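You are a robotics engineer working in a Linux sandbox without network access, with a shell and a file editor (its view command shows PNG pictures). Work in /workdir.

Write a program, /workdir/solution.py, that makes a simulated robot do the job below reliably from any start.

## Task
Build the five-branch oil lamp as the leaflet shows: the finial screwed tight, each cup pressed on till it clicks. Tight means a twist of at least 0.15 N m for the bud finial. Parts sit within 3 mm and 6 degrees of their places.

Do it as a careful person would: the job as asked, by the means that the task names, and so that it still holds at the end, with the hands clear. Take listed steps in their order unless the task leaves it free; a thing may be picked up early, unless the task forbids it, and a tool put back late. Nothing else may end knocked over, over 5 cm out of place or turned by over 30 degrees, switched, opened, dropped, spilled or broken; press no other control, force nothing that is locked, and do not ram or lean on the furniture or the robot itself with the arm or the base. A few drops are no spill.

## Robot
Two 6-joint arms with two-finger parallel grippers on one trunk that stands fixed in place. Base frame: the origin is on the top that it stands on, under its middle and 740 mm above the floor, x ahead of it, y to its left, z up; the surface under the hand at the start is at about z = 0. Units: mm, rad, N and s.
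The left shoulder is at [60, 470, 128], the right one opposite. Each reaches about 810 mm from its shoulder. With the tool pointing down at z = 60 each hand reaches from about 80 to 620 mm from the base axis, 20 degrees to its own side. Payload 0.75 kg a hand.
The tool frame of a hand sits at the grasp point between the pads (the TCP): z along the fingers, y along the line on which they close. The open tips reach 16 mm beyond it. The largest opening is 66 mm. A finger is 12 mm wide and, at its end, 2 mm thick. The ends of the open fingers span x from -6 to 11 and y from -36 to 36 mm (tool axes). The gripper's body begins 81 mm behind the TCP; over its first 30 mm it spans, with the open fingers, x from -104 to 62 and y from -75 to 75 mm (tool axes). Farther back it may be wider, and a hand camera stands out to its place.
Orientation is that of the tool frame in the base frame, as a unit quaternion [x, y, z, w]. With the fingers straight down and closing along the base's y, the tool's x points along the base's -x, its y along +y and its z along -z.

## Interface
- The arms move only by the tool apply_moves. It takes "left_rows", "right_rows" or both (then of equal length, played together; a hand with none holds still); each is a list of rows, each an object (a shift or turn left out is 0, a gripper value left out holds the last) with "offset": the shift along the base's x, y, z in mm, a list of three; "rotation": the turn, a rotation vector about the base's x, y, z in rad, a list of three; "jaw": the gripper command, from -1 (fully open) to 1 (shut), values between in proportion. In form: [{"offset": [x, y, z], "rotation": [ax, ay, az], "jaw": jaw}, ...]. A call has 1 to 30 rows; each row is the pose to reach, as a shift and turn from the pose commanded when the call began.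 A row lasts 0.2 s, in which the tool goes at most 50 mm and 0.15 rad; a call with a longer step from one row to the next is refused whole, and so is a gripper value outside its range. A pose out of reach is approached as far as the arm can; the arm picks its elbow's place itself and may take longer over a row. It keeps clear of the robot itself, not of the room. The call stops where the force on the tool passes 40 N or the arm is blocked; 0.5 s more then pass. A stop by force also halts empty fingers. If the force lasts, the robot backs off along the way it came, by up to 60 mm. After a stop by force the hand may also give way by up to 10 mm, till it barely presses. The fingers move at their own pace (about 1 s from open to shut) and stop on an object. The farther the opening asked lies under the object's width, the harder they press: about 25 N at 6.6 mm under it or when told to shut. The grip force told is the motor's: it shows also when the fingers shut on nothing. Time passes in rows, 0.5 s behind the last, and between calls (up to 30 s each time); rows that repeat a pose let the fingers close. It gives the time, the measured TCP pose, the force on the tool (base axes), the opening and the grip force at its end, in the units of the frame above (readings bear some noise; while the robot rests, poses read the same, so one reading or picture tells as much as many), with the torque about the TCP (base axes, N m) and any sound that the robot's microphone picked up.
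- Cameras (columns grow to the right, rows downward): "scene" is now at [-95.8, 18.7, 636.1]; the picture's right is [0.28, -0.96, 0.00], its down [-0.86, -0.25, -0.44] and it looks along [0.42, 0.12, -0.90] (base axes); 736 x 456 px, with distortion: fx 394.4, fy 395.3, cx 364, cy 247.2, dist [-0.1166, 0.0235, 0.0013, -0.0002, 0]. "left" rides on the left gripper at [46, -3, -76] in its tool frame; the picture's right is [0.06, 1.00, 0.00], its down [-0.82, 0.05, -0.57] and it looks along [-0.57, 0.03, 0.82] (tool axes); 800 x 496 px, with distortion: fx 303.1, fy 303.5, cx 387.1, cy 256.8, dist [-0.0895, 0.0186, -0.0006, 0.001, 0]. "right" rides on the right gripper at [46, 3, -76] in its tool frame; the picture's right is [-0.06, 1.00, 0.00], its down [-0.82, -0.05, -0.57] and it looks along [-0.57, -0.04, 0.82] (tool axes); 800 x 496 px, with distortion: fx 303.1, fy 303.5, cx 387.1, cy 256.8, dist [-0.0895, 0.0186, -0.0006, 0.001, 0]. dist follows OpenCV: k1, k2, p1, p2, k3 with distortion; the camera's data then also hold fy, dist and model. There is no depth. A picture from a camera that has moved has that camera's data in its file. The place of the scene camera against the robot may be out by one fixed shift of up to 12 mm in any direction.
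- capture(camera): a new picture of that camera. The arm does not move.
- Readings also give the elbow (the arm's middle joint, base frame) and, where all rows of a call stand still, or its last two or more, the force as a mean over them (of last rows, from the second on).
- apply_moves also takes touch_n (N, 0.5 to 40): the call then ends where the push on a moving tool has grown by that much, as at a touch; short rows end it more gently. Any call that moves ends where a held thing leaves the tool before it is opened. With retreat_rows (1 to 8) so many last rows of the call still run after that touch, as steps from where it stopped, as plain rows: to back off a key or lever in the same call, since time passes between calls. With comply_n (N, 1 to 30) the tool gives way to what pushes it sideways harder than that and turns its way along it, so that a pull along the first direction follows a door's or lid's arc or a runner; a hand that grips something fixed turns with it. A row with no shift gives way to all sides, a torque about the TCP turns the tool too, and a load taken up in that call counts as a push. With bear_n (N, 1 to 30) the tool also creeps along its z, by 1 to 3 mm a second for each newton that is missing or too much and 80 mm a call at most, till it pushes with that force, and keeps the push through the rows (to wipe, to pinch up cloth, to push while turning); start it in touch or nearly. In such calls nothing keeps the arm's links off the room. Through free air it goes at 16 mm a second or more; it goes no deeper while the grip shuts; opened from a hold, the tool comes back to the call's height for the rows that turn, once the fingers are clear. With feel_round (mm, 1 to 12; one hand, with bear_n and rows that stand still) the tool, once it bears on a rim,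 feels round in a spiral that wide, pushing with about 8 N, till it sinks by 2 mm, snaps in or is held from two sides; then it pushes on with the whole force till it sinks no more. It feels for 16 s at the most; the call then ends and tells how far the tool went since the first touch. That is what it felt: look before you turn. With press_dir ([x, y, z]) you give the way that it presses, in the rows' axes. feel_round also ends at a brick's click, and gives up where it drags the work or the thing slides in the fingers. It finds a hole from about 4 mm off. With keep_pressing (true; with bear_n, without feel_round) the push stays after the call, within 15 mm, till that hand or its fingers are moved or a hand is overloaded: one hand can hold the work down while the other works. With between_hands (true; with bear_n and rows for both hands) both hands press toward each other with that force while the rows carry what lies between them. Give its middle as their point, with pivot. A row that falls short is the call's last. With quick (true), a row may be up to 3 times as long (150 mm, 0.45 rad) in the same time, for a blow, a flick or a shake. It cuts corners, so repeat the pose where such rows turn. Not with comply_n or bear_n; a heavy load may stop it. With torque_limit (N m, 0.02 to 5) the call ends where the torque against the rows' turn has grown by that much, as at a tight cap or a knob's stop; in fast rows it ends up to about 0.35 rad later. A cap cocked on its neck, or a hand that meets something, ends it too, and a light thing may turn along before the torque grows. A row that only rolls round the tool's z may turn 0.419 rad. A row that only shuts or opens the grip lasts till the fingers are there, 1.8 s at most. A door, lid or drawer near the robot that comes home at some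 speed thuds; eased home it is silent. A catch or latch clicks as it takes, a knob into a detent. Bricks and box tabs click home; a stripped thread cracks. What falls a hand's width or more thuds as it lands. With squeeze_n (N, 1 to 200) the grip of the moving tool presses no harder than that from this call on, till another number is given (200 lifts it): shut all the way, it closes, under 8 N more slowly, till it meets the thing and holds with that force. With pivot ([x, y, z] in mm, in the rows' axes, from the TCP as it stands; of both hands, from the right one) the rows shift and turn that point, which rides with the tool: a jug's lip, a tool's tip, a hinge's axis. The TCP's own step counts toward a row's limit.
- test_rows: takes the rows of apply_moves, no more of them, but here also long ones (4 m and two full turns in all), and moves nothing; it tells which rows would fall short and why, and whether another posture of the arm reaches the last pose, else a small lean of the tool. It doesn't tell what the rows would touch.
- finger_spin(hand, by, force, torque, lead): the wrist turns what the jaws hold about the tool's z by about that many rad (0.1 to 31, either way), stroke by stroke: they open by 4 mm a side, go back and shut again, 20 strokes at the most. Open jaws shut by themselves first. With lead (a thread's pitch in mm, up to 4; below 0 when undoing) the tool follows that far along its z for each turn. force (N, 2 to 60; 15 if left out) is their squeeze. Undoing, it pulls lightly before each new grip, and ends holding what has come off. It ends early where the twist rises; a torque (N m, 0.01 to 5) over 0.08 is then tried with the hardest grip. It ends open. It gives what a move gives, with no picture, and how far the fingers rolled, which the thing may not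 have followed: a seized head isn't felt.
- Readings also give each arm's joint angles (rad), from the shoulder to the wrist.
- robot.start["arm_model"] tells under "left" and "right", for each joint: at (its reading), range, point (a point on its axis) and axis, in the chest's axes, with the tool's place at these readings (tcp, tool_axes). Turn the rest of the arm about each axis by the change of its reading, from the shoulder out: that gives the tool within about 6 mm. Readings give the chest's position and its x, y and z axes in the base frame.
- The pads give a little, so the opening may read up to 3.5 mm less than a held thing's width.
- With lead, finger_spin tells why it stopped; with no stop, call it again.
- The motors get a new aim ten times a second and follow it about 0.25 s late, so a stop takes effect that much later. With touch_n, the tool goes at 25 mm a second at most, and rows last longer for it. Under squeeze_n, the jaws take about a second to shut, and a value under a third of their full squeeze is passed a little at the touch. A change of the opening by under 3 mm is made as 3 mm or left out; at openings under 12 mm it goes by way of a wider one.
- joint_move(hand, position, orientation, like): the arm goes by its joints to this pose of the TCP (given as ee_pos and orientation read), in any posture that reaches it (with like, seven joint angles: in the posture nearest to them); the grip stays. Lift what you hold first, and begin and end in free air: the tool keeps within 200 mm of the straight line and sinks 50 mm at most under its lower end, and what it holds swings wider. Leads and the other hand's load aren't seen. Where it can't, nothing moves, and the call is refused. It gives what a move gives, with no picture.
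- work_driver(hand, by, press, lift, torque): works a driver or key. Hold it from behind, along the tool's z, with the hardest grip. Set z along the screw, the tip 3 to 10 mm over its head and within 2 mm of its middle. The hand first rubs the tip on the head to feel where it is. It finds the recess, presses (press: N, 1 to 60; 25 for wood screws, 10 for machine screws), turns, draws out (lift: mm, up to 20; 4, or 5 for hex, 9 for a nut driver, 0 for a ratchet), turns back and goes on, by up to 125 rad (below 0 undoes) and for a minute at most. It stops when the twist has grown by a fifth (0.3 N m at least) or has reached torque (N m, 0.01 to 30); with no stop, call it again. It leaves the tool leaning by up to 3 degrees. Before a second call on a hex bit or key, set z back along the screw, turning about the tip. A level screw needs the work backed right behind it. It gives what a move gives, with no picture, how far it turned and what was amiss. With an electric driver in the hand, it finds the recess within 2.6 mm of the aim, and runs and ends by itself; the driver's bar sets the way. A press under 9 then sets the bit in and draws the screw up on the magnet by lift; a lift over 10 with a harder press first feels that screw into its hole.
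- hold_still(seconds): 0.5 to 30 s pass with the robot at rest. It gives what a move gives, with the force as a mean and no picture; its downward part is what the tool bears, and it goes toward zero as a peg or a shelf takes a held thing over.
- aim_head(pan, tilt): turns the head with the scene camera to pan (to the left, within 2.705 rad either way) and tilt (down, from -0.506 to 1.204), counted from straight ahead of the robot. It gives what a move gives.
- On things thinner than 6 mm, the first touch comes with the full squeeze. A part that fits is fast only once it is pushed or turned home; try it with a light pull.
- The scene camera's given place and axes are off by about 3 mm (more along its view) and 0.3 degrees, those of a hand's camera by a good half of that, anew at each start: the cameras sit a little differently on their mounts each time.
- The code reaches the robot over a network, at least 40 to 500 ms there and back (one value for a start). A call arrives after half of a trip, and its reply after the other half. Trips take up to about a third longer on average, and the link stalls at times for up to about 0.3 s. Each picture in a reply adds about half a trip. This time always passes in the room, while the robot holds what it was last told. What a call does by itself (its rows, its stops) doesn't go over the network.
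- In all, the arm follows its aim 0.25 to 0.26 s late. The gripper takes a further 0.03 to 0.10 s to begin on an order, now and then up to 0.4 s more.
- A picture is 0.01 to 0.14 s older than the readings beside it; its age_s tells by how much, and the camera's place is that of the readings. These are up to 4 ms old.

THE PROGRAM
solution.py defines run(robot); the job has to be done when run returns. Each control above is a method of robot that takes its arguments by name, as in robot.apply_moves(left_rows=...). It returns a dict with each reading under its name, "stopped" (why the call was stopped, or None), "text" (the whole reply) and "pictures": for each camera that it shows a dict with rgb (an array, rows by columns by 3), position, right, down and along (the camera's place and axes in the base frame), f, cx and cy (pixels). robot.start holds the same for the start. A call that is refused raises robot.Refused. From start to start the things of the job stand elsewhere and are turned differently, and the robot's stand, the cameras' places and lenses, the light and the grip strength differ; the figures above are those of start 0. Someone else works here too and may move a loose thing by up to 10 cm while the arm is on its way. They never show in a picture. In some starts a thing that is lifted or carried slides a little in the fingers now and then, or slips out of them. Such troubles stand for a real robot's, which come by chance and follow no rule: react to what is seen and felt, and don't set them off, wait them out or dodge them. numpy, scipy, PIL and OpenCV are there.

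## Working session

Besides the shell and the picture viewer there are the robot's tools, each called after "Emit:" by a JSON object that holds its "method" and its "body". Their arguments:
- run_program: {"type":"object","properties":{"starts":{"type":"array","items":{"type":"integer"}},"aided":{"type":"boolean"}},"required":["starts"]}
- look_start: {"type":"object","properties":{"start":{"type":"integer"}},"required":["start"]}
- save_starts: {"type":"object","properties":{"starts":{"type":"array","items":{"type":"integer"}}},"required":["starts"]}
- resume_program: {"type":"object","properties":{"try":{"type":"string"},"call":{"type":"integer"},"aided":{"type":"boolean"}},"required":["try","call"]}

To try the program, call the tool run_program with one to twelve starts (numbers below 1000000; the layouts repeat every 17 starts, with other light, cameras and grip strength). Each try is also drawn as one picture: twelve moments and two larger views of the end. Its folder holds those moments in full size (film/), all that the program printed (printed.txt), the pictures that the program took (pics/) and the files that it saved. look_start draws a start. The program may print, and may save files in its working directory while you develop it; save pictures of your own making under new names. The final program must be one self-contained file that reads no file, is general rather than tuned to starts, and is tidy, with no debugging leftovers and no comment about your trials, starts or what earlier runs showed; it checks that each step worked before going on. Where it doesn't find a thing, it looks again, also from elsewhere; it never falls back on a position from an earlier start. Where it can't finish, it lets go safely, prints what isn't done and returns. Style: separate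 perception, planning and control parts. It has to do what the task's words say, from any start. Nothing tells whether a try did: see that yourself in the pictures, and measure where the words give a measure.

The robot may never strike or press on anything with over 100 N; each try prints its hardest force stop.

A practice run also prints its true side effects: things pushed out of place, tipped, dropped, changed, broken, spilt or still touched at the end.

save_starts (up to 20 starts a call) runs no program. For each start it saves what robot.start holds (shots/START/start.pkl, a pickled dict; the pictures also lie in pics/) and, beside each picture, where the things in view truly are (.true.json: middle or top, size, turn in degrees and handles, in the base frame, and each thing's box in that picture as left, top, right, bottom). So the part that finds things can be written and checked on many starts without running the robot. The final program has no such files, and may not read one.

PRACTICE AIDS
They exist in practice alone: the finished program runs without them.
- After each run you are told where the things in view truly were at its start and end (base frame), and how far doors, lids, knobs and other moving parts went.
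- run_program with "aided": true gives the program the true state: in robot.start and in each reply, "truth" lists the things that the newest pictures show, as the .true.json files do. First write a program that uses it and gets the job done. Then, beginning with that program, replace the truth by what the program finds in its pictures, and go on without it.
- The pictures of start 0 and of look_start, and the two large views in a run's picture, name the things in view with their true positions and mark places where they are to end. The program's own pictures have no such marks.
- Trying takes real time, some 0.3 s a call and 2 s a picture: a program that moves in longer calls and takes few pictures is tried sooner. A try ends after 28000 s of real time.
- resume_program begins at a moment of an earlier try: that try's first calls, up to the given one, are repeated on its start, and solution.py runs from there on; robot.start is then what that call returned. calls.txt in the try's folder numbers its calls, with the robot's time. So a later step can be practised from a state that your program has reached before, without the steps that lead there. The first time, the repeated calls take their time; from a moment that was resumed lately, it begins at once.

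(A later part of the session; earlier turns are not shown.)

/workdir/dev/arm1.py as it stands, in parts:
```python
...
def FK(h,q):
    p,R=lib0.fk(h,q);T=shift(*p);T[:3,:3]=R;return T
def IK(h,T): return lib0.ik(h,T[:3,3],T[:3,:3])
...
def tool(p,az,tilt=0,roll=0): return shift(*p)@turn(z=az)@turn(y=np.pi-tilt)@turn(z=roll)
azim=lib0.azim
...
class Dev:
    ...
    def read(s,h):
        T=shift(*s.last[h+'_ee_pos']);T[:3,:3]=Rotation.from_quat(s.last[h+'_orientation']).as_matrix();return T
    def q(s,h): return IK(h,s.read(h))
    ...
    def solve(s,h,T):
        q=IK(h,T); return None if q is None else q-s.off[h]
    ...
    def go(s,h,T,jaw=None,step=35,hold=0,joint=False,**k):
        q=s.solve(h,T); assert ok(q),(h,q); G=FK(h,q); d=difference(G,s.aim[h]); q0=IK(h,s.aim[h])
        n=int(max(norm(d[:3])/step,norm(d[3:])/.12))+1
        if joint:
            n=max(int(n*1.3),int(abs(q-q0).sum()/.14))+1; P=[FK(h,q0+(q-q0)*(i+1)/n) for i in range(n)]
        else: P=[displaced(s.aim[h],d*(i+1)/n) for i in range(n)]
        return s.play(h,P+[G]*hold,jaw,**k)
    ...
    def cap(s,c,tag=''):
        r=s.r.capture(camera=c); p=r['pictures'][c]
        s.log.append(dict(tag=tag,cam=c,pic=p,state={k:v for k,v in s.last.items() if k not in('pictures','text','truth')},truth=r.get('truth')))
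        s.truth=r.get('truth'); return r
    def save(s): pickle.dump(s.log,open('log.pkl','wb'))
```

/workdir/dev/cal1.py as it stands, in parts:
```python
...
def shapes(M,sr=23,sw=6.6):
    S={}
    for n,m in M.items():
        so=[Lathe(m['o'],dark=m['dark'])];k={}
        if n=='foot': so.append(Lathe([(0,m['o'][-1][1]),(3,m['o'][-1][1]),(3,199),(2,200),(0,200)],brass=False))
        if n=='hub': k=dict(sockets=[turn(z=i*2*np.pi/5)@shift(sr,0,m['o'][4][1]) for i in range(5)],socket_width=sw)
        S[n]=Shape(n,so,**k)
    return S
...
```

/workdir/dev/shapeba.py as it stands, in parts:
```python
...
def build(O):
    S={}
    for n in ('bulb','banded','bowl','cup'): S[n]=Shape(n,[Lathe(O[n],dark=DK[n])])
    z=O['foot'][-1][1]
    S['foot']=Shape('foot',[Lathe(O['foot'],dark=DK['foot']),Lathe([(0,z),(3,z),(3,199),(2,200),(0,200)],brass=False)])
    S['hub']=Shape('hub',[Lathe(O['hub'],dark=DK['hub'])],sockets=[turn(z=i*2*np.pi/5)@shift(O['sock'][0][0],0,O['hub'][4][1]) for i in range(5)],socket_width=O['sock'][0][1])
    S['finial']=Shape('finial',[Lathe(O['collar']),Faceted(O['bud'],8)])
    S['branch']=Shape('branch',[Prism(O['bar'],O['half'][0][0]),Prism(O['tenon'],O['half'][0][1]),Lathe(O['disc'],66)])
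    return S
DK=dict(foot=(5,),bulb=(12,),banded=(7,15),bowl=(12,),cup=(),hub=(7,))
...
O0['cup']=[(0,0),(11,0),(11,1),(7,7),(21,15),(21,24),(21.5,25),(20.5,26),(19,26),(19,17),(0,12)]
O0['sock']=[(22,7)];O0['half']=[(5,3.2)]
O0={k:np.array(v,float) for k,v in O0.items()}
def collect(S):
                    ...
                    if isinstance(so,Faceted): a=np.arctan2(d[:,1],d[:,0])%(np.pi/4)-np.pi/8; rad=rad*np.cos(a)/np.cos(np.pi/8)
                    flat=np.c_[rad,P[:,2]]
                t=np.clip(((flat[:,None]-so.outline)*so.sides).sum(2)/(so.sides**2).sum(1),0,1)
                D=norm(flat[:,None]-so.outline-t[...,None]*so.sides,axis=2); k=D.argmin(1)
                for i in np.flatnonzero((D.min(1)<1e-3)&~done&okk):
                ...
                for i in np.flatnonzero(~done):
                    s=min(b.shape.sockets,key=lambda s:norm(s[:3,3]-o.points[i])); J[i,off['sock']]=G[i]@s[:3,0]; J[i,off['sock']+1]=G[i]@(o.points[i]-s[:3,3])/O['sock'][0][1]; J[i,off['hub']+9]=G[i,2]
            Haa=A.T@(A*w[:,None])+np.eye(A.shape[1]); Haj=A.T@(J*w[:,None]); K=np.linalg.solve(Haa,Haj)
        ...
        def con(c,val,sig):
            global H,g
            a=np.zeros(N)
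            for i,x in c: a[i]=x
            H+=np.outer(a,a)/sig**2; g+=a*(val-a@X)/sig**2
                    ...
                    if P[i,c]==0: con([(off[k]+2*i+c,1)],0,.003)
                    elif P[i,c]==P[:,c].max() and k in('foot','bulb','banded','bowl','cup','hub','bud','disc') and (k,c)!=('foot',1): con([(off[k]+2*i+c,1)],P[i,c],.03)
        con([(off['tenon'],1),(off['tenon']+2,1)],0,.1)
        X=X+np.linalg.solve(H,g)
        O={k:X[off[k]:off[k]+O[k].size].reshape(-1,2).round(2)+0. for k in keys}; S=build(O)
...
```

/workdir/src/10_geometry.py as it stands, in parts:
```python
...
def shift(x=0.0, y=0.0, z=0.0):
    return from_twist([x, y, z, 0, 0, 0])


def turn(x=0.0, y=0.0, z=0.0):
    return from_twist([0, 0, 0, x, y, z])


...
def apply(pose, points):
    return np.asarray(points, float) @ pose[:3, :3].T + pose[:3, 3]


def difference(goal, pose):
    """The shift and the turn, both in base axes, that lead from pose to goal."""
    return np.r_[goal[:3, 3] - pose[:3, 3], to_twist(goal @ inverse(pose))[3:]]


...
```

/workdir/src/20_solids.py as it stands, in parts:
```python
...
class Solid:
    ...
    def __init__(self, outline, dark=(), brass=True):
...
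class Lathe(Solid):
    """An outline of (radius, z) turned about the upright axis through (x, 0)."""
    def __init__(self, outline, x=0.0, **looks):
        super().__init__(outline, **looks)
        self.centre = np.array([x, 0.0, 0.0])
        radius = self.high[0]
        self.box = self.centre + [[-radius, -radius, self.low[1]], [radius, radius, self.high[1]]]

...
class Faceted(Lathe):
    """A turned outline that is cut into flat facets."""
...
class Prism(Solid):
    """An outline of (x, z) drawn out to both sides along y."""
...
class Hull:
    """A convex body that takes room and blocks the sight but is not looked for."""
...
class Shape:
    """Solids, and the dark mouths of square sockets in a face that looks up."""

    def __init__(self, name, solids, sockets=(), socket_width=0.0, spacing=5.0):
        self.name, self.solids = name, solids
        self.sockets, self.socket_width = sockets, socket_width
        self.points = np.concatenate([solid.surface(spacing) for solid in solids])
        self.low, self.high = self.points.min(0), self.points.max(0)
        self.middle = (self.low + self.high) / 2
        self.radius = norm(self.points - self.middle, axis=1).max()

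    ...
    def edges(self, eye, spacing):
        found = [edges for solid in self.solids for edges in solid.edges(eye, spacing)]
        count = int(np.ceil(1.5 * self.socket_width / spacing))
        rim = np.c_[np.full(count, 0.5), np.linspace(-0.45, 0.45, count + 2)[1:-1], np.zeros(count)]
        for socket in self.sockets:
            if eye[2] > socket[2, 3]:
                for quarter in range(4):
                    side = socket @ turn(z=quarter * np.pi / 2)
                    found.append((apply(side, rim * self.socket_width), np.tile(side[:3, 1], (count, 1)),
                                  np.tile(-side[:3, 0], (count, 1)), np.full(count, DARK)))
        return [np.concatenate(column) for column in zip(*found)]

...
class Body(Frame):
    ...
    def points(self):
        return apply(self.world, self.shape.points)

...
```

```bash
cd /workdir; python - <<'E'
import re
s=open('src/20_solids.py').read()
s=s.replace('''    def __init__(self, name, solids, sockets=(), socket_width=0.0, spacing=5.0):
        self.name, self.solids = name, solids
        self.sockets, self.socket_width = sockets, socket_width''','''    def __init__(self, name, solids, sockets=(), socket_size=(0.0, 0.0), spacing=5.0):
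        self.name, self.solids = name, solids
        self.sockets, self.socket_size = sockets, socket_size''')
s=s.replace('''        count = int(np.ceil(1.5 * self.socket_width / spacing))''','''        count = int(np.ceil(1.5 * max(self.socket_size) / spacing))''')
s=s.replace('''                    found.append((apply(side, rim * self.socket_width), np.tile''','''                    size = np.r_[np.roll(self.socket_size, quarter), 0]
                    found.append((apply(side, rim * size), np.tile''')
open('src/20_solids.py','w').write(s)
s=open('dev/shapeba.py').read()
s=s.replace("socket_width=O['sock'][0][1])","socket_size=O['sock'][1])")
s=s.replace("O0['sock']=[(22,7)]","O0['sock']=[(22,0),(7.8,7.3)]")
s=s.replace("J[i,off['sock']+1]=G[i]@(o.points[i]-s[:3,3])/O['sock'][0][1];","J[i,off['sock']+2:off['sock']+4]=(G[i]@s[:3,:2])*((o.points[i]-s[:3,3])@s[:3,:2])/O['sock'][1];")
s=s.replace("O0={k:np.array(v,float) for k,v in O0.items()}","""OP=pickle.load(open('/workdir/tmp/O1.pkl','rb'))
for k in OP:
    if k!='sock': O0[k]=[tuple(p) for p in OP[k].round(1)]
O0['bowl']=[(3.3,0),(11,0),(11,2),(9,4),(27.8,11.3),(27.8,20),(28.5,20.2),(28.2,22),(25.9,22),(25.9,14.1),(8,9.3),(8,20),(3.3,20)]
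O0['bulb']=[(3.3,0)]+O0['bulb'][1:-1]+[(4.2,44),(3.3,43)]
O0['banded']=[(3.3,0)]+O0['banded'][1:-1]+[(4.2,52),(3.3,51)]
DK['bulb']=(13,);DK['banded']=(7,16)
O0['bar']=[(x,.8 if (x>40 and z==0) else z) for x,z in O0['bar']]
O0={k:np.array(v,float) for k,v in O0.items()}""")
open('dev/shapeba.py','w').write(s)
s=open('dev/cal1.py').read(); s=s.replace("socket_width=sw","socket_size=(sw,sw)"); open('dev/cal1.py','w').write(s)
E
cp tmp/O.pkl tmp/O1.pkl; cd dev; time python shapeba.py
```

```text
88
{'cup': (17, 0.85), 'foot': (9, 0.93), 'finial': (11, 0.88), 'banded': (12, 0.86), 'bowl': (6, 0.8), 'bulb': (5, 0.91), 'hub': (9, 0.82), 'branch': (19, 0.9)}
{'cup': (17, 0.86), 'foot': (9, 0.93), 'finial': (11, 0.89), 'banded': (12, 0.87), 'bowl': (6, 0.82), 'bulb': (5, 0.93), 'hub': (9, 0.83), 'branch': (19, 0.91)}
{'cup': (17, 0.87), 'foot': (9, 0.94), 'finial': (11, 0.9), 'banded': (12, 0.88), 'bowl': (6, 0.84), 'bulb': (5, 0.93), 'hub': (9, 0.83), 'branch': (19, 0.91)}
{'cup': (17, 0.87), 'foot': (9, 0.94), 'finial': (11, 0.89), 'banded': (12, 0.87), 'bowl': (6, 0.85), 'bulb': (5, 0.93), 'hub': (9, 0.83), 'branch': (19, 0.91)}
{'cup': (17, 0.87), 'foot': (9, 0.94), 'finial': (11, 0.9), 'banded': (12, 0.88), 'bowl': (6, 0.89), 'bulb': (5, 0.93), 'hub': (9, 0.84), 'branch': (19, 0.91)}
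{'cup': (17, 0.87), 'foot': (9, 0.94), 'finial': (11, 0.89), 'banded': (12, 0.88), 'bowl': (6, 0.9), 'bulb': (5, 0.93), 'hub': (9, 0.84), 'branch': (19, 0.91)}
{'cup': (17, 0.87), 'foot': (9, 0.94), 'finial': (11, 0.9), 'banded': (12, 0.88), 'bowl': (6, 0.9), 'bulb': (5, 0.93), 'hub': (9, 0.83), 'branch': (19, 0.91)}
{'cup': (17, 0.87), 'foot': (9, 0.94), 'finial': (11, 0.9), 'banded': (12, 0.88), 'bowl': (6, 0.9), 'bulb': (5, 0.93), 'hub': (9, 0.83), 'branch': (19, 0.91)}
foot [(0.0, 0.0), (62.0, 0.0), (62.0, 4.9), (57.8, 5.9), (56.8, 7.9), (56.0, 9.6), (44.7, 14.0), (27.1, 23.8), (17.4, 32.1), (15.2, 35.9), (16.5, 38.5), (16.5, 39.4), (0.0, 39.4)]
bulb [(3.1, 0.0), (14.0, 0.0), (14.0, 3.7), (10.3, 6.8), (15.2, 12.9), (17.4, 17.1), (18.0, 21.9), (17.1, 27.9), (14.2, 32.7), (10.4, 37.1), (14.0, 40.1), (14.0, 44.0), (4.0, 44.0), (3.1, 43.2)]
bowl [(3.2, 0.0), (11.0, 0.0), (11.0, 2.0), (9.0, 4.0), (27.8, 11.4), (27.8, 20.0), (28.5, 20.2), (28.2, 22.0), (25.9, 22.0), (25.9, 14.1), (7.9, 10.8), (7.9, 22.8), (3.2, 22.8)]
cup [(0.0, 0.0), (11.7, 0.0), (11.7, 1.4), (8.0, 6.9), (20.9, 14.8), (20.9, 24.6), (21.5, 24.5), (20.9, 26.0), (18.8, 26.0), (18.8, 17.1), (0.0, 12.0)]
bar [(-5.1, 0.0), (6.8, 0.0), (10.8, 1.4), (14.9, 3.7), (18.9, 7.1), (22.7, 10.1), (28.1, 11.6), (33.4, 10.4), (38.3, 6.7), (43.4, 3.8), (48.3, 1.8), (53.0, 1.1), (57.9, 1.5), (62.6, 3.6), (66.9, 6.7), (69.6, 11.9), (70.9, 18.0), (70.9, 22.3), (61.1, 22.3), (61.1, 18.2), (59.9, 13.9), (57.2, 11.8), (53.2, 10.8), (48.2, 12.3), (43.2, 15.3), (38.4, 18.7), (33.4, 21.0), (28.0, 21.2), (22.9, 20.5), (17.6, 18.5), (12.7, 14.9), (9.2, 11.7), (5.6, 10.0), (-1.5, 10.0), (-5.1, 7.6)]
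tenon [(-3.3, -13.7), (3.3, -13.7), (3.3, 0.0), (-3.3, 0.0)]
disc [(0.0, 21.4), (5.9, 21.4), (11.0, 25.6), (11.0, 27.6), (3.0, 27.6), (3.0, 32.6), (1.8, 34.0), (0.0, 34.0)]
banded [(3.4, 0.0), (11.5, 0.0), (11.5, 4.0), (9.0, 6.0), (9.0, 11.0), (11.5, 13.0), (10.6, 15.6), (10.6, 18.0), (10.6, 33.9), (10.6, 36.6), (11.5, 39.0), (9.0, 41.0), (9.0, 46.0), (11.5, 47.9), (11.5, 52.0), (4.1, 52.0), (3.4, 50.9)]
hub [(3.2, 0.0), (29.9, 0.0), (31.0, 0.9), (31.0, 13.9), (30.0, 15.2), (11.9, 15.2), (11.9, 31.0), (3.2, 31.0)]
collar [(0.0, 0.0), (11.0, 0.0), (8.1, 12.1), (0.0, 12.1)]
bud [(0.0, 12.1), (8.2, 12.1), (13.0, 16.9), (12.9, 29.6), (1.0, 52.0), (0.0, 52.0)]
sock [(22.0, 0.0), (7.8, 7.3)]
half [(5.1, 3.4)]
real	0m19.164s
user	0m35.008s
sys	0m0.524s
```

View /workdir/tmp/a.png

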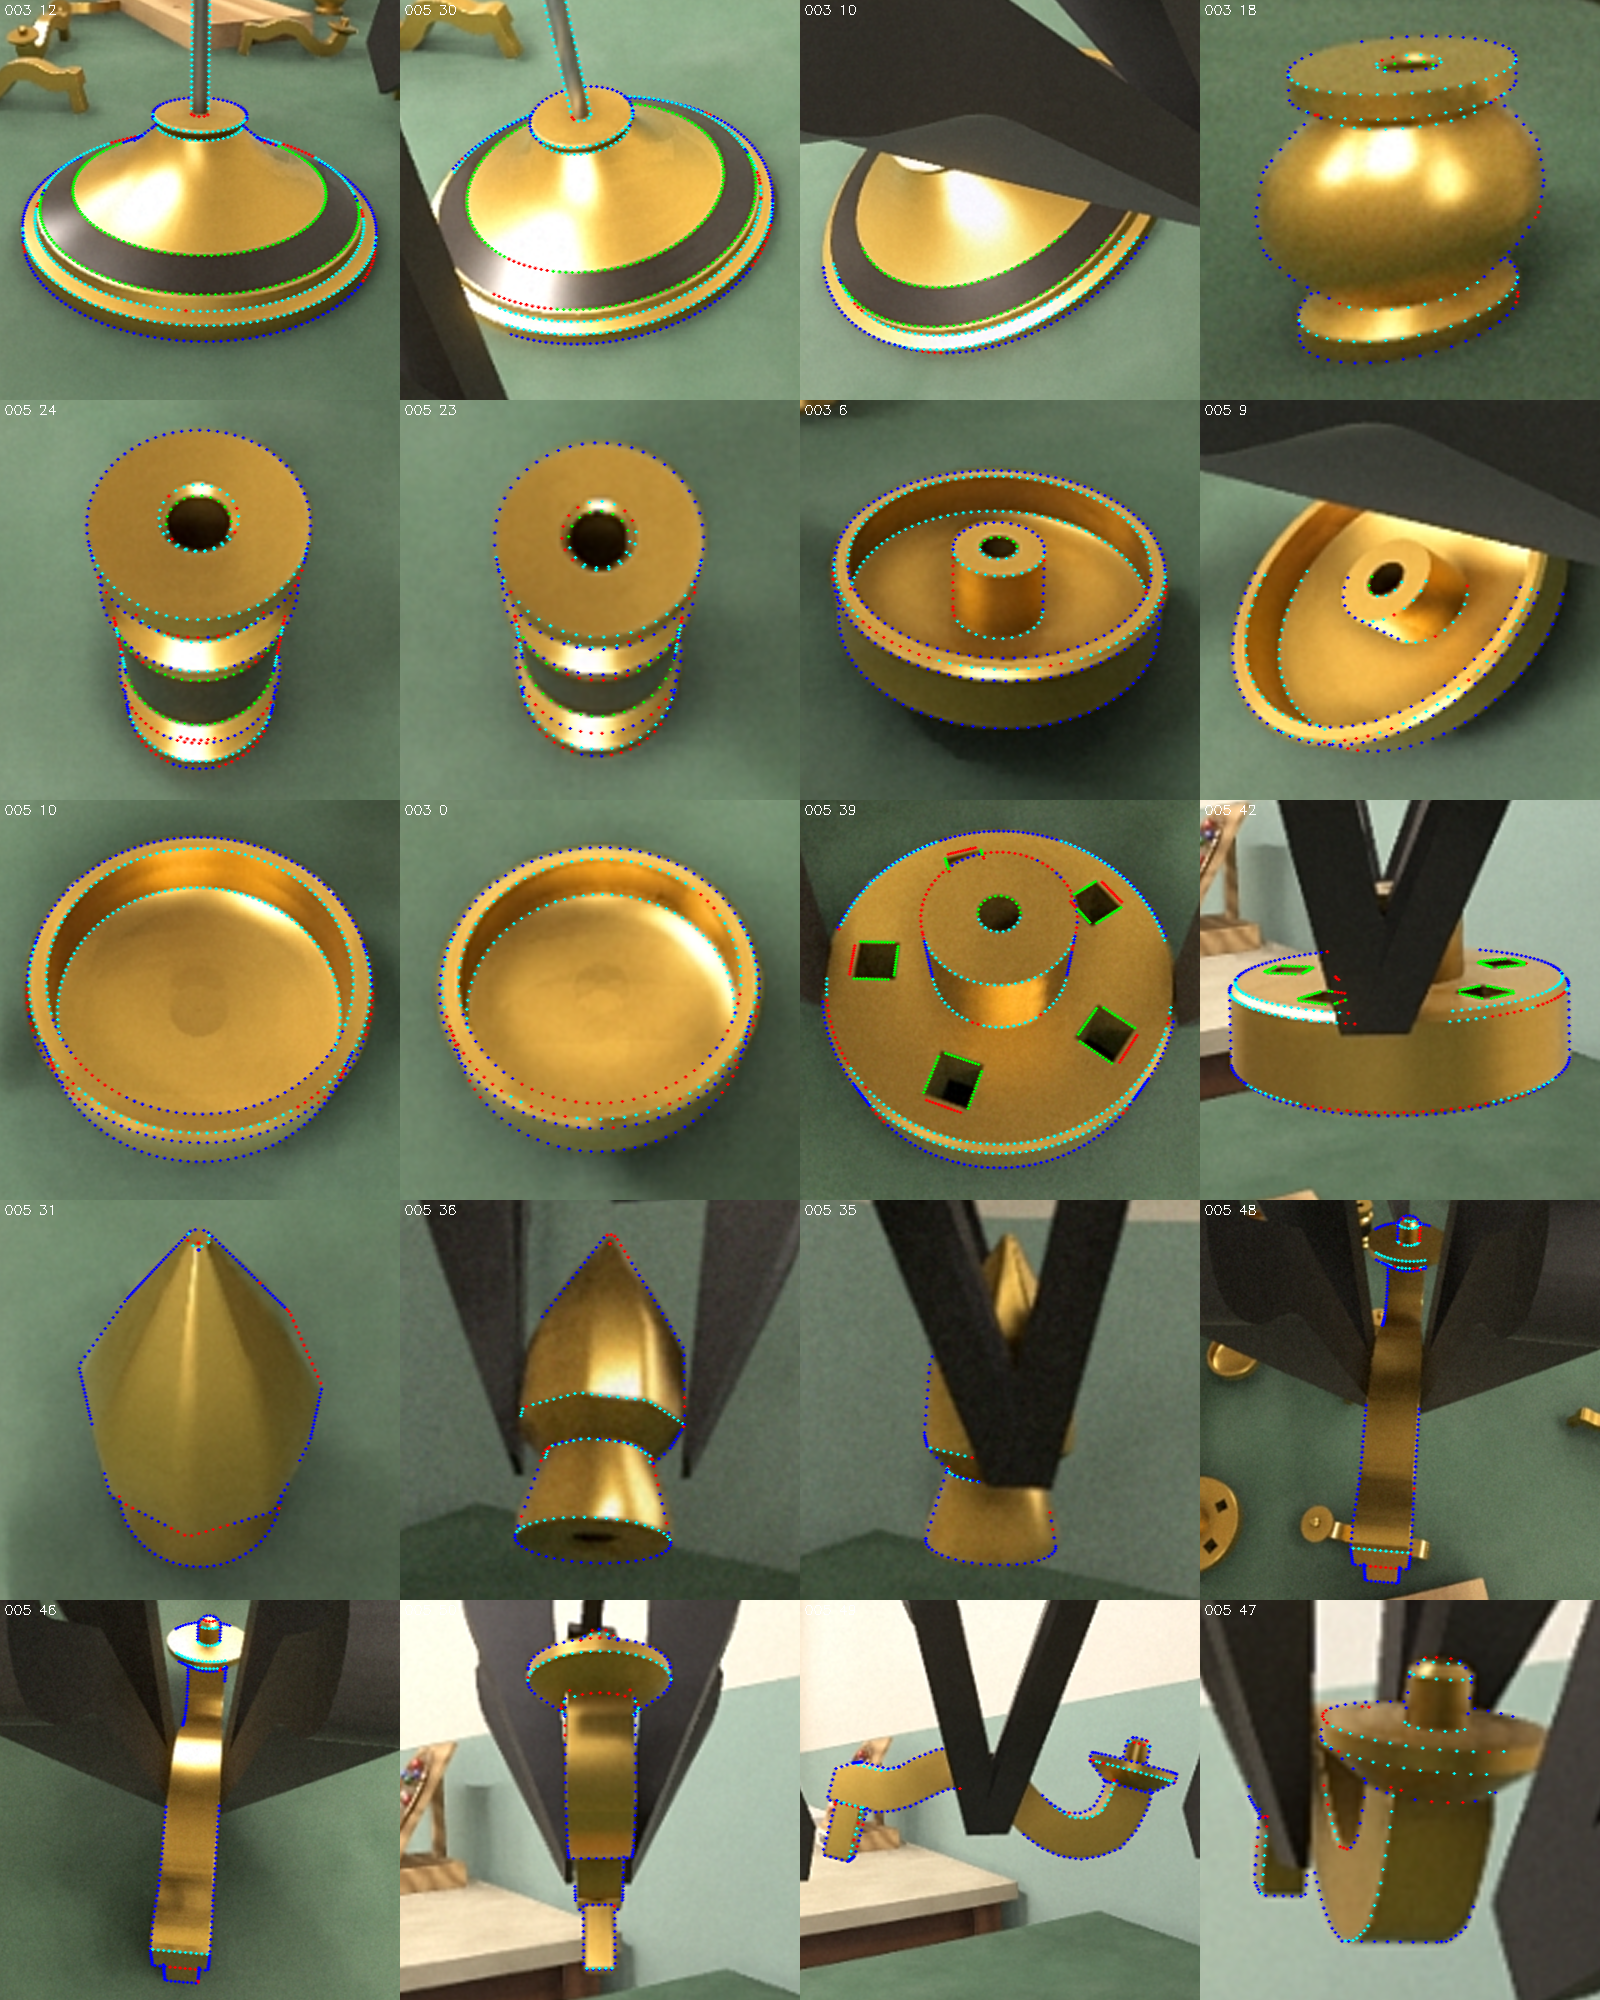

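```bash
cd /workdir; python - <<'E'
s=open('dev/shapeba.py').read()
s=s.replace("O0['sock']=[(22,0),(7.8,7.3)]","O0['sock']=[(21.7,0),(7.3,7.3)]")
s=s.replace("                    flat=np.c_[rad,P[:,2]]\n","                    flat=np.c_[rad,P[:,2]]\n                    if n=='hub': okk=(rad<15)|(rad>28)\n")
s=s.replace("O0['bowl']=[(3.3,0),(11,0),(11,2),(9,4),(27.8,11.3),(27.8,20),(28.5,20.2),(28.2,22),(25.9,22),(25.9,14.1),(8,9.3),(8,20),(3.3,20)]","O0['bowl']=[(3.3,0),(11,0),(11,2),(9,4),(27.8,10.6),(27.8,19.2),(28.5,19.4),(28.2,21.2),(25.9,21.2),(25.9,13.3),(8,10),(8,22),(3.3,22)]")
s=s.replace("and (k,c)!=('foot',1)","and (k,c) not in(('foot',1),('disc',1))")
s=s.replace("        X=X+np.linalg.solve(H,g)","        con([(off['tenon']+1,-1),(off['disc']+15,1)],46,.2)\n        X=X+np.linalg.solve(H,g)")
open('dev/shapeba.py','w').write(s)
E
cd dev; time python shapeba.py | tail -14
```

```text
{'cup': (17, 0.87), 'foot': (9, 0.94), 'finial': (11, 0.9), 'banded': (12, 0.88), 'bowl': (6, 0.9), 'bulb': (5, 0.93), 'hub': (9, 0.88), 'branch': (19, 0.91)}
foot [(0.0, 0.0), (62.0, 0.0), (62.0, 4.9), (57.8, 5.9), (56.8, 7.9), (56.0, 9.6), (44.7, 14.0), (27.1, 23.8), (17.4, 32.1), (15.2, 35.9), (16.5, 38.5), (16.5, 39.4), (0.0, 39.4)]
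bulb [(3.1, 0.0), (14.0, 0.0), (14.0, 3.7), (10.3, 6.8), (15.2, 12.9), (17.5, 17.1), (18.0, 21.9), (17.1, 27.9), (14.2, 32.7), (10.4, 37.1), (14.0, 40.1), (14.0, 44.0), (4.0, 44.0), (3.1, 43.2)]
bowl [(3.2, 0.0), (11.0, 0.0), (11.0, 2.0), (9.0, 4.0), (27.8, 10.5), (27.8, 19.2), (28.5, 19.3), (28.2, 20.9), (25.9, 20.9), (25.9, 13.1), (8.0, 10.2), (8.0, 22.0), (3.2, 22.0)]
cup [(0.0, 0.0), (11.7, 0.0), (11.7, 1.4), (8.0, 6.9), (20.9, 14.8), (20.9, 24.6), (21.5, 24.5), (20.9, 26.0), (18.8, 26.0), (18.8, 17.1), (0.0, 12.0)]
bar [(-5.0, 0.0), (6.9, 0.0), (10.9, 1.3), (15.0, 3.7), (19.0, 7.0), (22.8, 9.9), (28.0, 11.4), (33.2, 10.3), (38.2, 6.5), (43.3, 3.6), (48.2, 1.6), (53.0, 0.8), (57.9, 1.4), (62.8, 3.4), (67.0, 6.6), (69.7, 11.9), (70.9, 18.0), (70.9, 22.6), (61.2, 22.6), (61.2, 18.2), (59.9, 13.9), (57.3, 11.5), (53.2, 10.5), (48.1, 12.1), (43.1, 15.1), (38.3, 18.5), (33.2, 20.8), (27.9, 21.0), (22.9, 20.3), (17.6, 18.4), (12.8, 14.9), (9.2, 11.6), (5.7, 10.0), (-1.5, 10.0), (-5.0, 7.6)]
tenon [(-3.4, -13.1), (3.4, -13.1), (3.4, 0.0), (-3.4, 0.0)]
disc [(0.0, 21.1), (6.0, 21.1), (11.0, 25.2), (11.0, 27.3), (3.0, 27.3), (3.0, 32.2), (2.0, 33.3), (0.0, 33.3)]
banded [(3.4, 0.0), (11.5, 0.0), (11.5, 4.0), (9.0, 6.0), (9.0, 11.0), (11.5, 13.0), (10.6, 15.6), (10.6, 18.0), (10.6, 33.9), (10.6, 36.6), (11.5, 39.0), (9.0, 41.0), (9.0, 46.0), (11.5, 47.9), (11.5, 52.0), (4.1, 52.0), (3.4, 50.9)]
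hub [(3.2, 0.0), (30.0, 0.0), (31.0, 0.9), (31.0, 13.7), (30.0, 15.1), (12.0, 15.1), (12.0, 31.0), (3.2, 31.0)]
collar [(0.0, 0.0), (11.0, 0.0), (8.1, 12.1), (0.0, 12.1)]
bud [(0.0, 12.1), (8.2, 12.1), (13.0, 16.9), (12.9, 29.6), (1.0, 52.0), (0.0, 52.0)]
sock [(21.5, 0.0), (7.2, 7.2)]
half [(5.0, 3.4)]
real	0m19.820s
user	0m36.086s
sys	0m0.505s
```

```bash
cd /workdir; cat > src/30_parts.py <<'E'
# ======================================================================================
# The lamp's parts and the robot's hand
# ======================================================================================

ROD_TOP = 200.0
TENON_LENGTH = 13.0
PIN_X, PIN_SEAT, PIN_TOP = 66.0, 27.3, 33.3
SOCKETS = [turn(z=2 * np.pi * k / 5) @ shift(21.5, 0, 15.1) for k in range(5)]

FOOT = Shape("lamp foot", [
    Lathe([(0, 0), (62, 0), (62, 4.9), (57.8, 5.9), (56.8, 7.9), (56, 9.6), (44.7, 14), (27.1, 23.8),
           (17.4, 32.1), (15.2, 35.9), (16.5, 38.5), (16.5, 39.6), (0, 39.6)], dark=[5]),
    Lathe([(0, 39.6), (3, 39.6), (3, ROD_TOP - 1), (2, ROD_TOP), (0, ROD_TOP)], brass=False)])
BULB = Shape("bulb stem", [
    Lathe([(3.3, 0), (14, 0), (14, 3.8), (10.3, 6.8), (15.2, 12.9), (17.5, 17.1), (18, 22), (17.1, 27.9),
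           (14.2, 32.7), (10.4, 37.1), (14, 40.1), (14, 44), (4.1, 44), (3.3, 43.1)], dark=[13])])
HUB = Shape("five-hole hub", [
    Lathe([(3.2, 0), (30, 0), (31, 1), (31, 13.8), (30, 15.1), (12, 15.1), (12, 31), (3.2, 31)], dark=[7])],
    sockets=SOCKETS, socket_size=(7.2, 7.2))
BANDED = Shape("banded stem", [
    Lathe([(3.3, 0), (11.5, 0), (11.5, 4), (9, 6), (9, 11), (11.5, 13), (10.6, 15.5), (10.6, 18), (10.6, 34),
           (10.6, 36.5), (11.5, 39), (9, 41), (9, 46), (11.5, 48), (11.5, 52), (4.1, 52), (3.3, 51)],
          dark=[7, 16])])
BOWL = Shape("top bowl", [
    Lathe([(3.2, 0), (11, 0), (11, 2), (9, 4), (27.8, 10.5), (27.8, 19.2), (28.5, 19.3), (28.2, 20.9),
           (25.9, 20.9), (25.9, 13.1), (8, 10.2), (8, 22), (3.2, 22)], dark=[12])])
FINIAL = Shape("bud finial", [
    Lathe([(0, 0), (11, 0), (8.1, 12.1), (0, 12.1)]),
    Faceted([(0, 12.1), (8.2, 12.1), (13, 16.9), (12.9, 29.6), (1, 52), (0, 52)], facets=8)])
CUP = Shape("wick cup", [
    Lathe([(0, 0), (11.7, 0), (11.7, 1.4), (8, 6.9), (20.9, 14.8), (20.9, 24.4), (21.5, 24.6), (20.9, 26),
           (18.8, 26), (18.8, 17.1), (0, 12)])])
BRANCH = Shape("scroll branch", [
    Prism([(-5, 0), (6.9, 0), (10.9, 1.3), (15, 3.7), (19, 7), (22.8, 9.9), (28, 11.4), (33.2, 10.3),
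           (38.2, 6.5), (43.3, 3.6), (48.2, 1.6), (53, 0.8), (57.9, 1.4), (62.8, 3.4), (67, 6.6), (69.7, 11.9),
           (70.9, 18), (70.9, 22.6), (61.1, 22.6), (61.1, 18.2), (59.9, 13.9), (57.3, 11.5), (53.2, 10.5),
           (48.1, 12.1), (43.1, 15.1), (38.3, 18.5), (33.2, 20.8), (27.9, 21), (22.9, 20.3), (17.6, 18.4),
           (12.8, 14.9), (9.2, 11.6), (5.7, 10), (-1.5, 10), (-5, 7.6)], half=5.0),
    Prism([(-3.35, -TENON_LENGTH), (3.35, -TENON_LENGTH), (3.35, 0), (-3.35, 0)], half=3.35),
    Lathe([(0, 21.1), (6, 21.1), (11, 25.2), (11, PIN_SEAT), (3, PIN_SEAT), (3, PIN_TOP - 1), (2, PIN_TOP),
           (0, PIN_TOP)], x=PIN_X)])


def finger_shape(side):
    """One finger with its carriage, in the tool frame as it stands when the hand is shut."""
    blade = [(-2.5, 7.5, 0, 2, 16), (-16, 21, 2.5, 22, -25), (-27, 32, 4.5, 30, -58)]
    carriage = [(20, 27, 7, 28, -40), (20, 37, 7, 31, -50), (-20, 36, 7, 31, -60), (-20, 28, 7, 31, -80)]
    return Shape("finger", [Hull(*[(a, b, side * c, side * d, z) for a, b, c, d, z in layers])
                            for layers in (blade, carriage)])


FINGERS = {side: finger_shape(side) for side in (-1, 1)}
E
cat > solution.py <<'E'
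import sys; sys.path.insert(0,'/workdir/dev')
from arm1 import *
def run(robot):
    d=Dev(robot); rec=[]
    try: main(d,rec)
    finally: d.save(); pickle.dump(rec,open('rec.pkl','wb'))
def main(d,rec):
    P=[330,-130,230]; d.go('right',tool(P,azim('right',P)),joint=True)
    P=[330,100,200]; d.go('left',tool(P,azim('left',P),.9),joint=True)
    H=('left','right'); q={h:IK(h,d.aim[h]) for h in H}; q0={h:q[h].copy() for h in H}; rng=np.random.default_rng(0)
    def note(kind,Q): rec.append(dict(kind=kind,Q=Q,real=time.time(),state={k:v for k,v in d.last.items() if k not in('pictures','text','truth')}))
    def hold(t): d.note(d.r.hold_still(seconds=t)); note(('hold',t),{h:[q[h].copy()] for h in H})
    note(('start',0),{h:[q[h].copy()] for h in H})
    for t in (.5,1,2,4,8,16): hold(t)
    for i in range(70):
        n=rng.choice([1,1,2,4]); kw={};Q={}
        for h in H:
            amp=rng.choice([.002,.006,.015,.04],6); new=q[h]+rng.normal(size=6)*amp-.15*(q[h]-q0[h]); Q[h]=[q[h]+(new-q[h])*(k+1)/n for k in range(n)]
            kw[h+'_rows']=[dict(offset=list(e[:3]),rotation=list(e[3:])) for e in [difference(FK(h,x),d.aim[h]) for x in Q[h]]]
        try: d.note(d.r.apply_moves(**kw))
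        except d.r.Refused as e: print(e); continue
        for h in H: q[h]=Q[h][-1]; d.aim[h]=FK(h,q[h])
        note(('move',n),Q)
        if i%3==0: hold(.5)
        if i%6==0: hold(3)
    hold(20)
    print(d.last['text'])
    r=d.cap('left'); print({k:v for k,v in r['pictures']['left'].items() if k!='rgb'})
E
```

```text
(no output)
```

Emit:
{"method": "run_program", "body": {"starts": [6,3,11]}}

```text
start 6: the program ran to its end; ended at 238 s after 116 calls; force stops 0; side effects: none; picture: runs/006_start6/film.png
truly, at the start (base frame, mm): lamp foot middle [200.0, -12.0, 100.0], turned 55.0 degrees; bulb stem middle [503.0, 254.0, 22.0], turned 129.0 degrees; five-hole hub middle [491.0, 103.0, 16.0], turned -92.0 degrees; banded stem middle [317.0, -132.0, 26.0], turned -136.0 degrees; top bowl middle [353.0, -202.0, 11.0], turned 13.0 degrees; scroll branch middle [374.0, 145.0, 14.0], turned -28.0 degrees; scroll branch middle [164.0, 133.0, 14.0], turned 141.0 degrees; scroll branch middle [280.0, 355.0, 8.0], turned -176.0 degrees; scroll branch middle [343.0, 8.0, 14.0], turned -124.0 degrees; scroll branch middle [209.0, 234.0, 14.0], turned -129.0 degrees; bud finial middle [186.0, -161.0, 26.0], turned 12.0 degrees; wick cup middle [395.0, -87.0, 13.0], turned 165.0 degrees; wick cup middle [389.0, -320.0, 13.0], turned -147.0 degrees; wick cup middle [448.0, -14.0, 13.0], turned 81.0 degrees; wick cup middle [229.0, -322.0, 13.0], turned 139.0 degrees; wick cup middle [470.0, -365.0, 13.0], turned -177.0 degrees
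truly, at the end (base frame, mm): lamp foot middle [200.0, -12.0, 100.0], turned 55.0 degrees; bulb stem middle [503.0, 254.0, 22.0], turned 129.0 degrees; five-hole hub middle [491.0, 103.0, 16.0], turned -92.0 degrees; banded stem middle [317.0, -132.0, 26.0], turned -136.0 degrees; top bowl middle [353.0, -202.0, 11.0], turned 13.0 degrees; scroll branch middle [374.0, 145.0, 14.0], turned -28.0 degrees; scroll branch middle [164.0, 133.0, 14.0], turned 141.0 degrees; scroll branch middle [280.0, 355.0, 8.0], turned -176.0 degrees; scroll branch middle [343.0, 8.0, 14.0], turned -124.0 degrees; scroll branch middle [209.0, 234.0, 14.0], turned -129.0 degrees; bud finial middle [186.0, -161.0, 26.0], turned 12.0 degrees; wick cup middle [395.0, -87.0, 13.0], turned 165.0 degrees; wick cup middle [389.0, -320.0, 13.0], turned -147.0 degrees; wick cup middle [448.0, -14.0, 13.0], turned 81.0 degrees; wick cup middle [229.0, -322.0, 13.0], turned 139.0 degrees; wick cup middle [470.0, -365.0, 13.0], turned -177.0 degrees
row 1 steps farther than a row can; nothing moved
clock: 237.2
left_ee_pos: [312.5, 83.2, 191.7]
left_orientation: [0.45, 0.781, -0.204, 0.381]
left_wrist_force: [2.0, -1.5, -0.8]
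left_mean force: [2.42, -2.92, -0.05]
left_wrist_torque: [0.08, 0.03, 0.02]
left_opening: 66.1
left_gripper_force: 0.0
left_joint angles: [0.981, -0.099, 0.0, 2.066, 0.089, 0.281, -0.138]
left_elbow: [76.0, 445.9, 431.9]
right_ee_pos: [320.1, -138.4, 255.9]
right_orientation: [-0.444, 0.894, 0.054, 0.03]
right_wrist_force: [3.1, 4.2, 2.5]
right_mean force: [2.13, 2.53, 1.77]
right_wrist_torque: [-0.17, 0.07, -0.01]
right_opening: 66.1
right_gripper_force: 0.0
right_joint angles: [0.871, 0.152, 0.0, 1.29, 0.075, 1.602, -0.045]
right_elbow: [127.2, -390.1, 415.9]
chest position: [0.0, -0.0, 128.3]
chest axes: [[1.0, 0.0, 0.0], [0.0, 1.0, 0.0], [0.0, 0.0, 1.0]]
head pan, tilt: [0.213, 1.014]
{'position': array([263.8, 157.3, 202.9]), 'right': array([ 0.84,  0.54, -0.02]), 'down': array([ 0.05, -0.04,  1.  ]), 'along': array([ 0.54, -0.84, -0.06]), 'f': 303.1, 'cx': 387.1, 'cy': 256.8, 'fy': 303.5, 'dist': array([-0.09,  0.02, -0.  ,  0.  ,  0.  ]), 'model': 'radial', 'age_s': 0.1}

start 3: the program ran to its end; ended at 213 s after 115 calls; force stops 0; side effects: none; picture: runs/006_start3/film.png
truly, at the start (base frame, mm): lamp foot middle [140.0, 153.0, 100.0], turned 51.0 degrees; bulb stem middle [323.0, -250.0, 22.0], turned -78.0 degrees; five-hole hub middle [460.0, -39.0, 16.0], turned -71.0 degrees; banded stem middle [468.0, -331.0, 26.0], turned -176.0 degrees; top bowl middle [460.0, -178.0, 11.0], turned 164.0 degrees; scroll branch middle [579.0, 185.0, 14.0], turned -24.0 degrees; scroll branch middle [476.0, 152.0, 14.0], turned 80.0 degrees; scroll branch middle [244.0, -9.0, 14.0], turned -52.0 degrees; scroll branch middle [359.0, 78.0, 14.0], turned 157.0 degrees; scroll branch middle [516.0, 378.0, 14.0], turned -21.0 degrees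; bud finial middle [386.0, -184.0, 26.0], turned -125.0 degrees; wick cup middle [338.0, -49.0, 13.0], turned 134.0 degrees; wick cup middle [127.0, -1.0, 13.0], turned -153.0 degrees; wick cup middle [401.0, -256.0, 13.0], turned 6.0 degrees; wick cup middle [333.0, -126.0, 13.0], turned -80.0 degrees; wick cup middle [340.0, -395.0, 13.0], turned -68.0 degrees
truly, at the end (base frame, mm): lamp foot middle [140.0, 153.0, 100.0], turned 51.0 degrees; bulb stem middle [323.0, -250.0, 22.0], turned -78.0 degrees; five-hole hub middle [460.0, -39.0, 16.0], turned -71.0 degrees; banded stem middle [468.0, -331.0, 26.0], turned -176.0 degrees; top bowl middle [460.0, -178.0, 11.0], turned 164.0 degrees; scroll branch middle [579.0, 185.0, 14.0], turned -24.0 degrees; scroll branch middle [476.0, 152.0, 14.0], turned 80.0 degrees; scroll branch middle [244.0, -9.0, 14.0], turned -52.0 degrees; scroll branch middle [359.0, 78.0, 14.0], turned 157.0 degrees; scroll branch middle [516.0, 378.0, 14.0], turned -21.0 degrees; bud finial middle [386.0, -184.0, 26.0], turned -125.0 degrees; wick cup middle [338.0, -49.0, 13.0], turned 134.0 degrees; wick cup middle [127.0, -1.0, 13.0], turned -153.0 degrees; wick cup middle [401.0, -256.0, 13.0], turned 6.0 degrees; wick cup middle [333.0, -126.0, 13.0], turned -80.0 degrees; wick cup middle [340.0, -395.0, 13.0], turned -68.0 degrees
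row 1 steps farther than a row can; nothing moved
clock: 212.4
left_ee_pos: [313.1, 83.0, 189.3]
left_orientation: [0.45, 0.781, -0.201, 0.383]
left_wrist_force: [2.0, -1.9, -1.2]
left_mean force: [1.86, -2.64, -0.18]
left_wrist_torque: [-0.04, -0.04, -0.01]
left_opening: 66.1
left_gripper_force: 0.1
left_joint angles: [0.984, -0.096, 0.0, 2.072, 0.061, 0.272, -0.113]
left_elbow: [76.8, 444.1, 431.9]
right_ee_pos: [320.6, -137.6, 255.2]
right_orientation: [-0.443, 0.894, 0.057, 0.025]
right_wrist_force: [1.8, 2.1, -0.5]
right_mean force: [3.59, 4.14, 1.22]
right_wrist_torque: [0.05, -0.06, -0.07]
right_opening: 66.1
right_gripper_force: 0.1
right_joint angles: [0.866, 0.159, 0.0, 1.285, 0.084, 1.607, -0.047]
right_elbow: [128.9, -388.9, 415.0]
chest position: [-0.0, -0.1, 128.0]
chest axes: [[1.0, 0.0, 0.0], [0.0, 1.0, 0.0], [0.0, 0.0, 1.0]]
head pan, tilt: [0.012, 1.023]
{'position': array([264.2, 157.1, 200.5]), 'right': array([ 0.84,  0.55, -0.02]), 'down': array([ 0.05, -0.04,  1.  ]), 'along': array([ 0.54, -0.84, -0.06]), 'f': 303.1, 'cx': 387.1, 'cy': 256.8, 'fy': 303.5, 'dist': array([-0.09,  0.02, -0.  ,  0.  ,  0.  ]), 'model': 'radial', 'age_s': 0.041}

start 11: the program ran to its end; ended at 204 s after 116 calls; force stops 0; side effects: none; picture: runs/006_start11/film.png
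truly, at the start (base frame, mm): lamp foot middle [363.0, -99.0, 100.0], turned -89.0 degrees; bulb stem middle [207.0, -163.0, 22.0], turned 105.0 degrees; five-hole hub middle [483.0, 32.0, 16.0], turned -93.0 degrees; banded stem middle [480.0, -50.0, 26.0], turned -28.0 degrees; top bowl middle [337.0, -380.0, 11.0], turned 114.0 degrees; scroll branch middle [241.0, 270.0, 14.0], turned -40.0 degrees; scroll branch middle [157.0, 125.0, 14.0], turned -14.0 degrees; scroll branch middle [166.0, 35.0, 14.0], turned 39.0 degrees; scroll branch middle [260.0, 376.0, 14.0], turned -49.0 degrees; scroll branch middle [449.0, 395.0, 14.0], turned -55.0 degrees; bud finial middle [306.0, -2.0, 26.0], turned -123.0 degrees; wick cup middle [374.0, 18.0, 13.0], turned 3.0 degrees; wick cup middle [297.0, -269.0, 13.0], turned 152.0 degrees; wick cup middle [442.0, -205.0, 13.0], turned -170.0 degrees; wick cup middle [377.0, -524.0, 13.0], turned 96.0 degrees; wick cup middle [483.0, -276.0, 13.0], turned 146.0 degrees
truly, at the end (base frame, mm): lamp foot middle [363.0, -99.0, 100.0], turned -89.0 degrees; bulb stem middle [207.0, -163.0, 22.0], turned 105.0 degrees; five-hole hub middle [483.0, 32.0, 16.0], turned -93.0 degrees; banded stem middle [480.0, -50.0, 26.0], turned -28.0 degrees; top bowl middle [337.0, -380.0, 11.0], turned 114.0 degrees; scroll branch middle [241.0, 270.0, 14.0], turned -40.0 degrees; scroll branch middle [157.0, 125.0, 14.0], turned -14.0 degrees; scroll branch middle [166.0, 35.0, 14.0], turned 39.0 degrees; scroll branch middle [260.0, 376.0, 14.0], turned -49.0 degrees; scroll branch middle [449.0, 395.0, 14.0], turned -55.0 degrees; bud finial middle [306.0, -2.0, 26.0], turned -123.0 degrees; wick cup middle [374.0, 18.0, 13.0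], turned 3.0 degrees; wick cup middle [297.0, -269.0, 13.0], turned 152.0 degrees; wick cup middle [442.0, -205.0, 13.0], turned -170.0 degrees; wick cup middle [377.0, -524.0, 13.0], turned 96.0 degrees; wick cup middle [483.0, -276.0, 13.0], turned 146.0 degrees
row 1 steps farther than a row can; nothing moved
clock: 203.8
left_ee_pos: [313.4, 82.8, 191.5]
left_orientation: [0.449, 0.782, -0.204, 0.381]
left_wrist_force: [0.4, -1.1, -0.4]
left_mean force: [1.03, -3.03, 0.31]
left_wrist_torque: [0.01, -0.05, -0.03]
left_opening: 65.9
left_gripper_force: 0.1
left_joint angles: [0.981, -0.098, 0.0, 2.063, 0.091, 0.283, -0.138]
left_elbow: [77.0, 444.9, 432.0]
right_ee_pos: [320.4, -140.1, 255.3]
right_orientation: [-0.443, 0.894, 0.057, 0.025]
right_wrist_force: [1.4, 1.6, -0.5]
right_mean force: [2.84, 3.4, 1.39]
right_wrist_torque: [0.06, -0.01, -0.03]
right_opening: 65.9
right_gripper_force: 0.0
right_joint angles: [0.862, 0.152, 0.0, 1.292, 0.086, 1.607, -0.051]
right_elbow: [128.0, -390.9, 416.0]
chest position: [0.1, 0.1, 127.9]
chest axes: [[1.0, 0.0, 0.0], [0.0, 1.0, 0.0], [0.0, 0.0, 1.0]]
head pan, tilt: [0.052, 0.953]
{'position': array([264.4, 157. , 203.1]), 'right': array([ 0.84,  0.54, -0.02]), 'down': array([ 0.05, -0.04,  1.  ]), 'along': array([ 0.54, -0.84, -0.06]), 'f': 303.1, 'cx': 387.1, 'cy': 256.8, 'fy': 303.5, 'dist': array([-0.09,  0.02, -0.  ,  0.  ,  0.  ]), 'model': 'radial', 'age_s': 0.055}
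```

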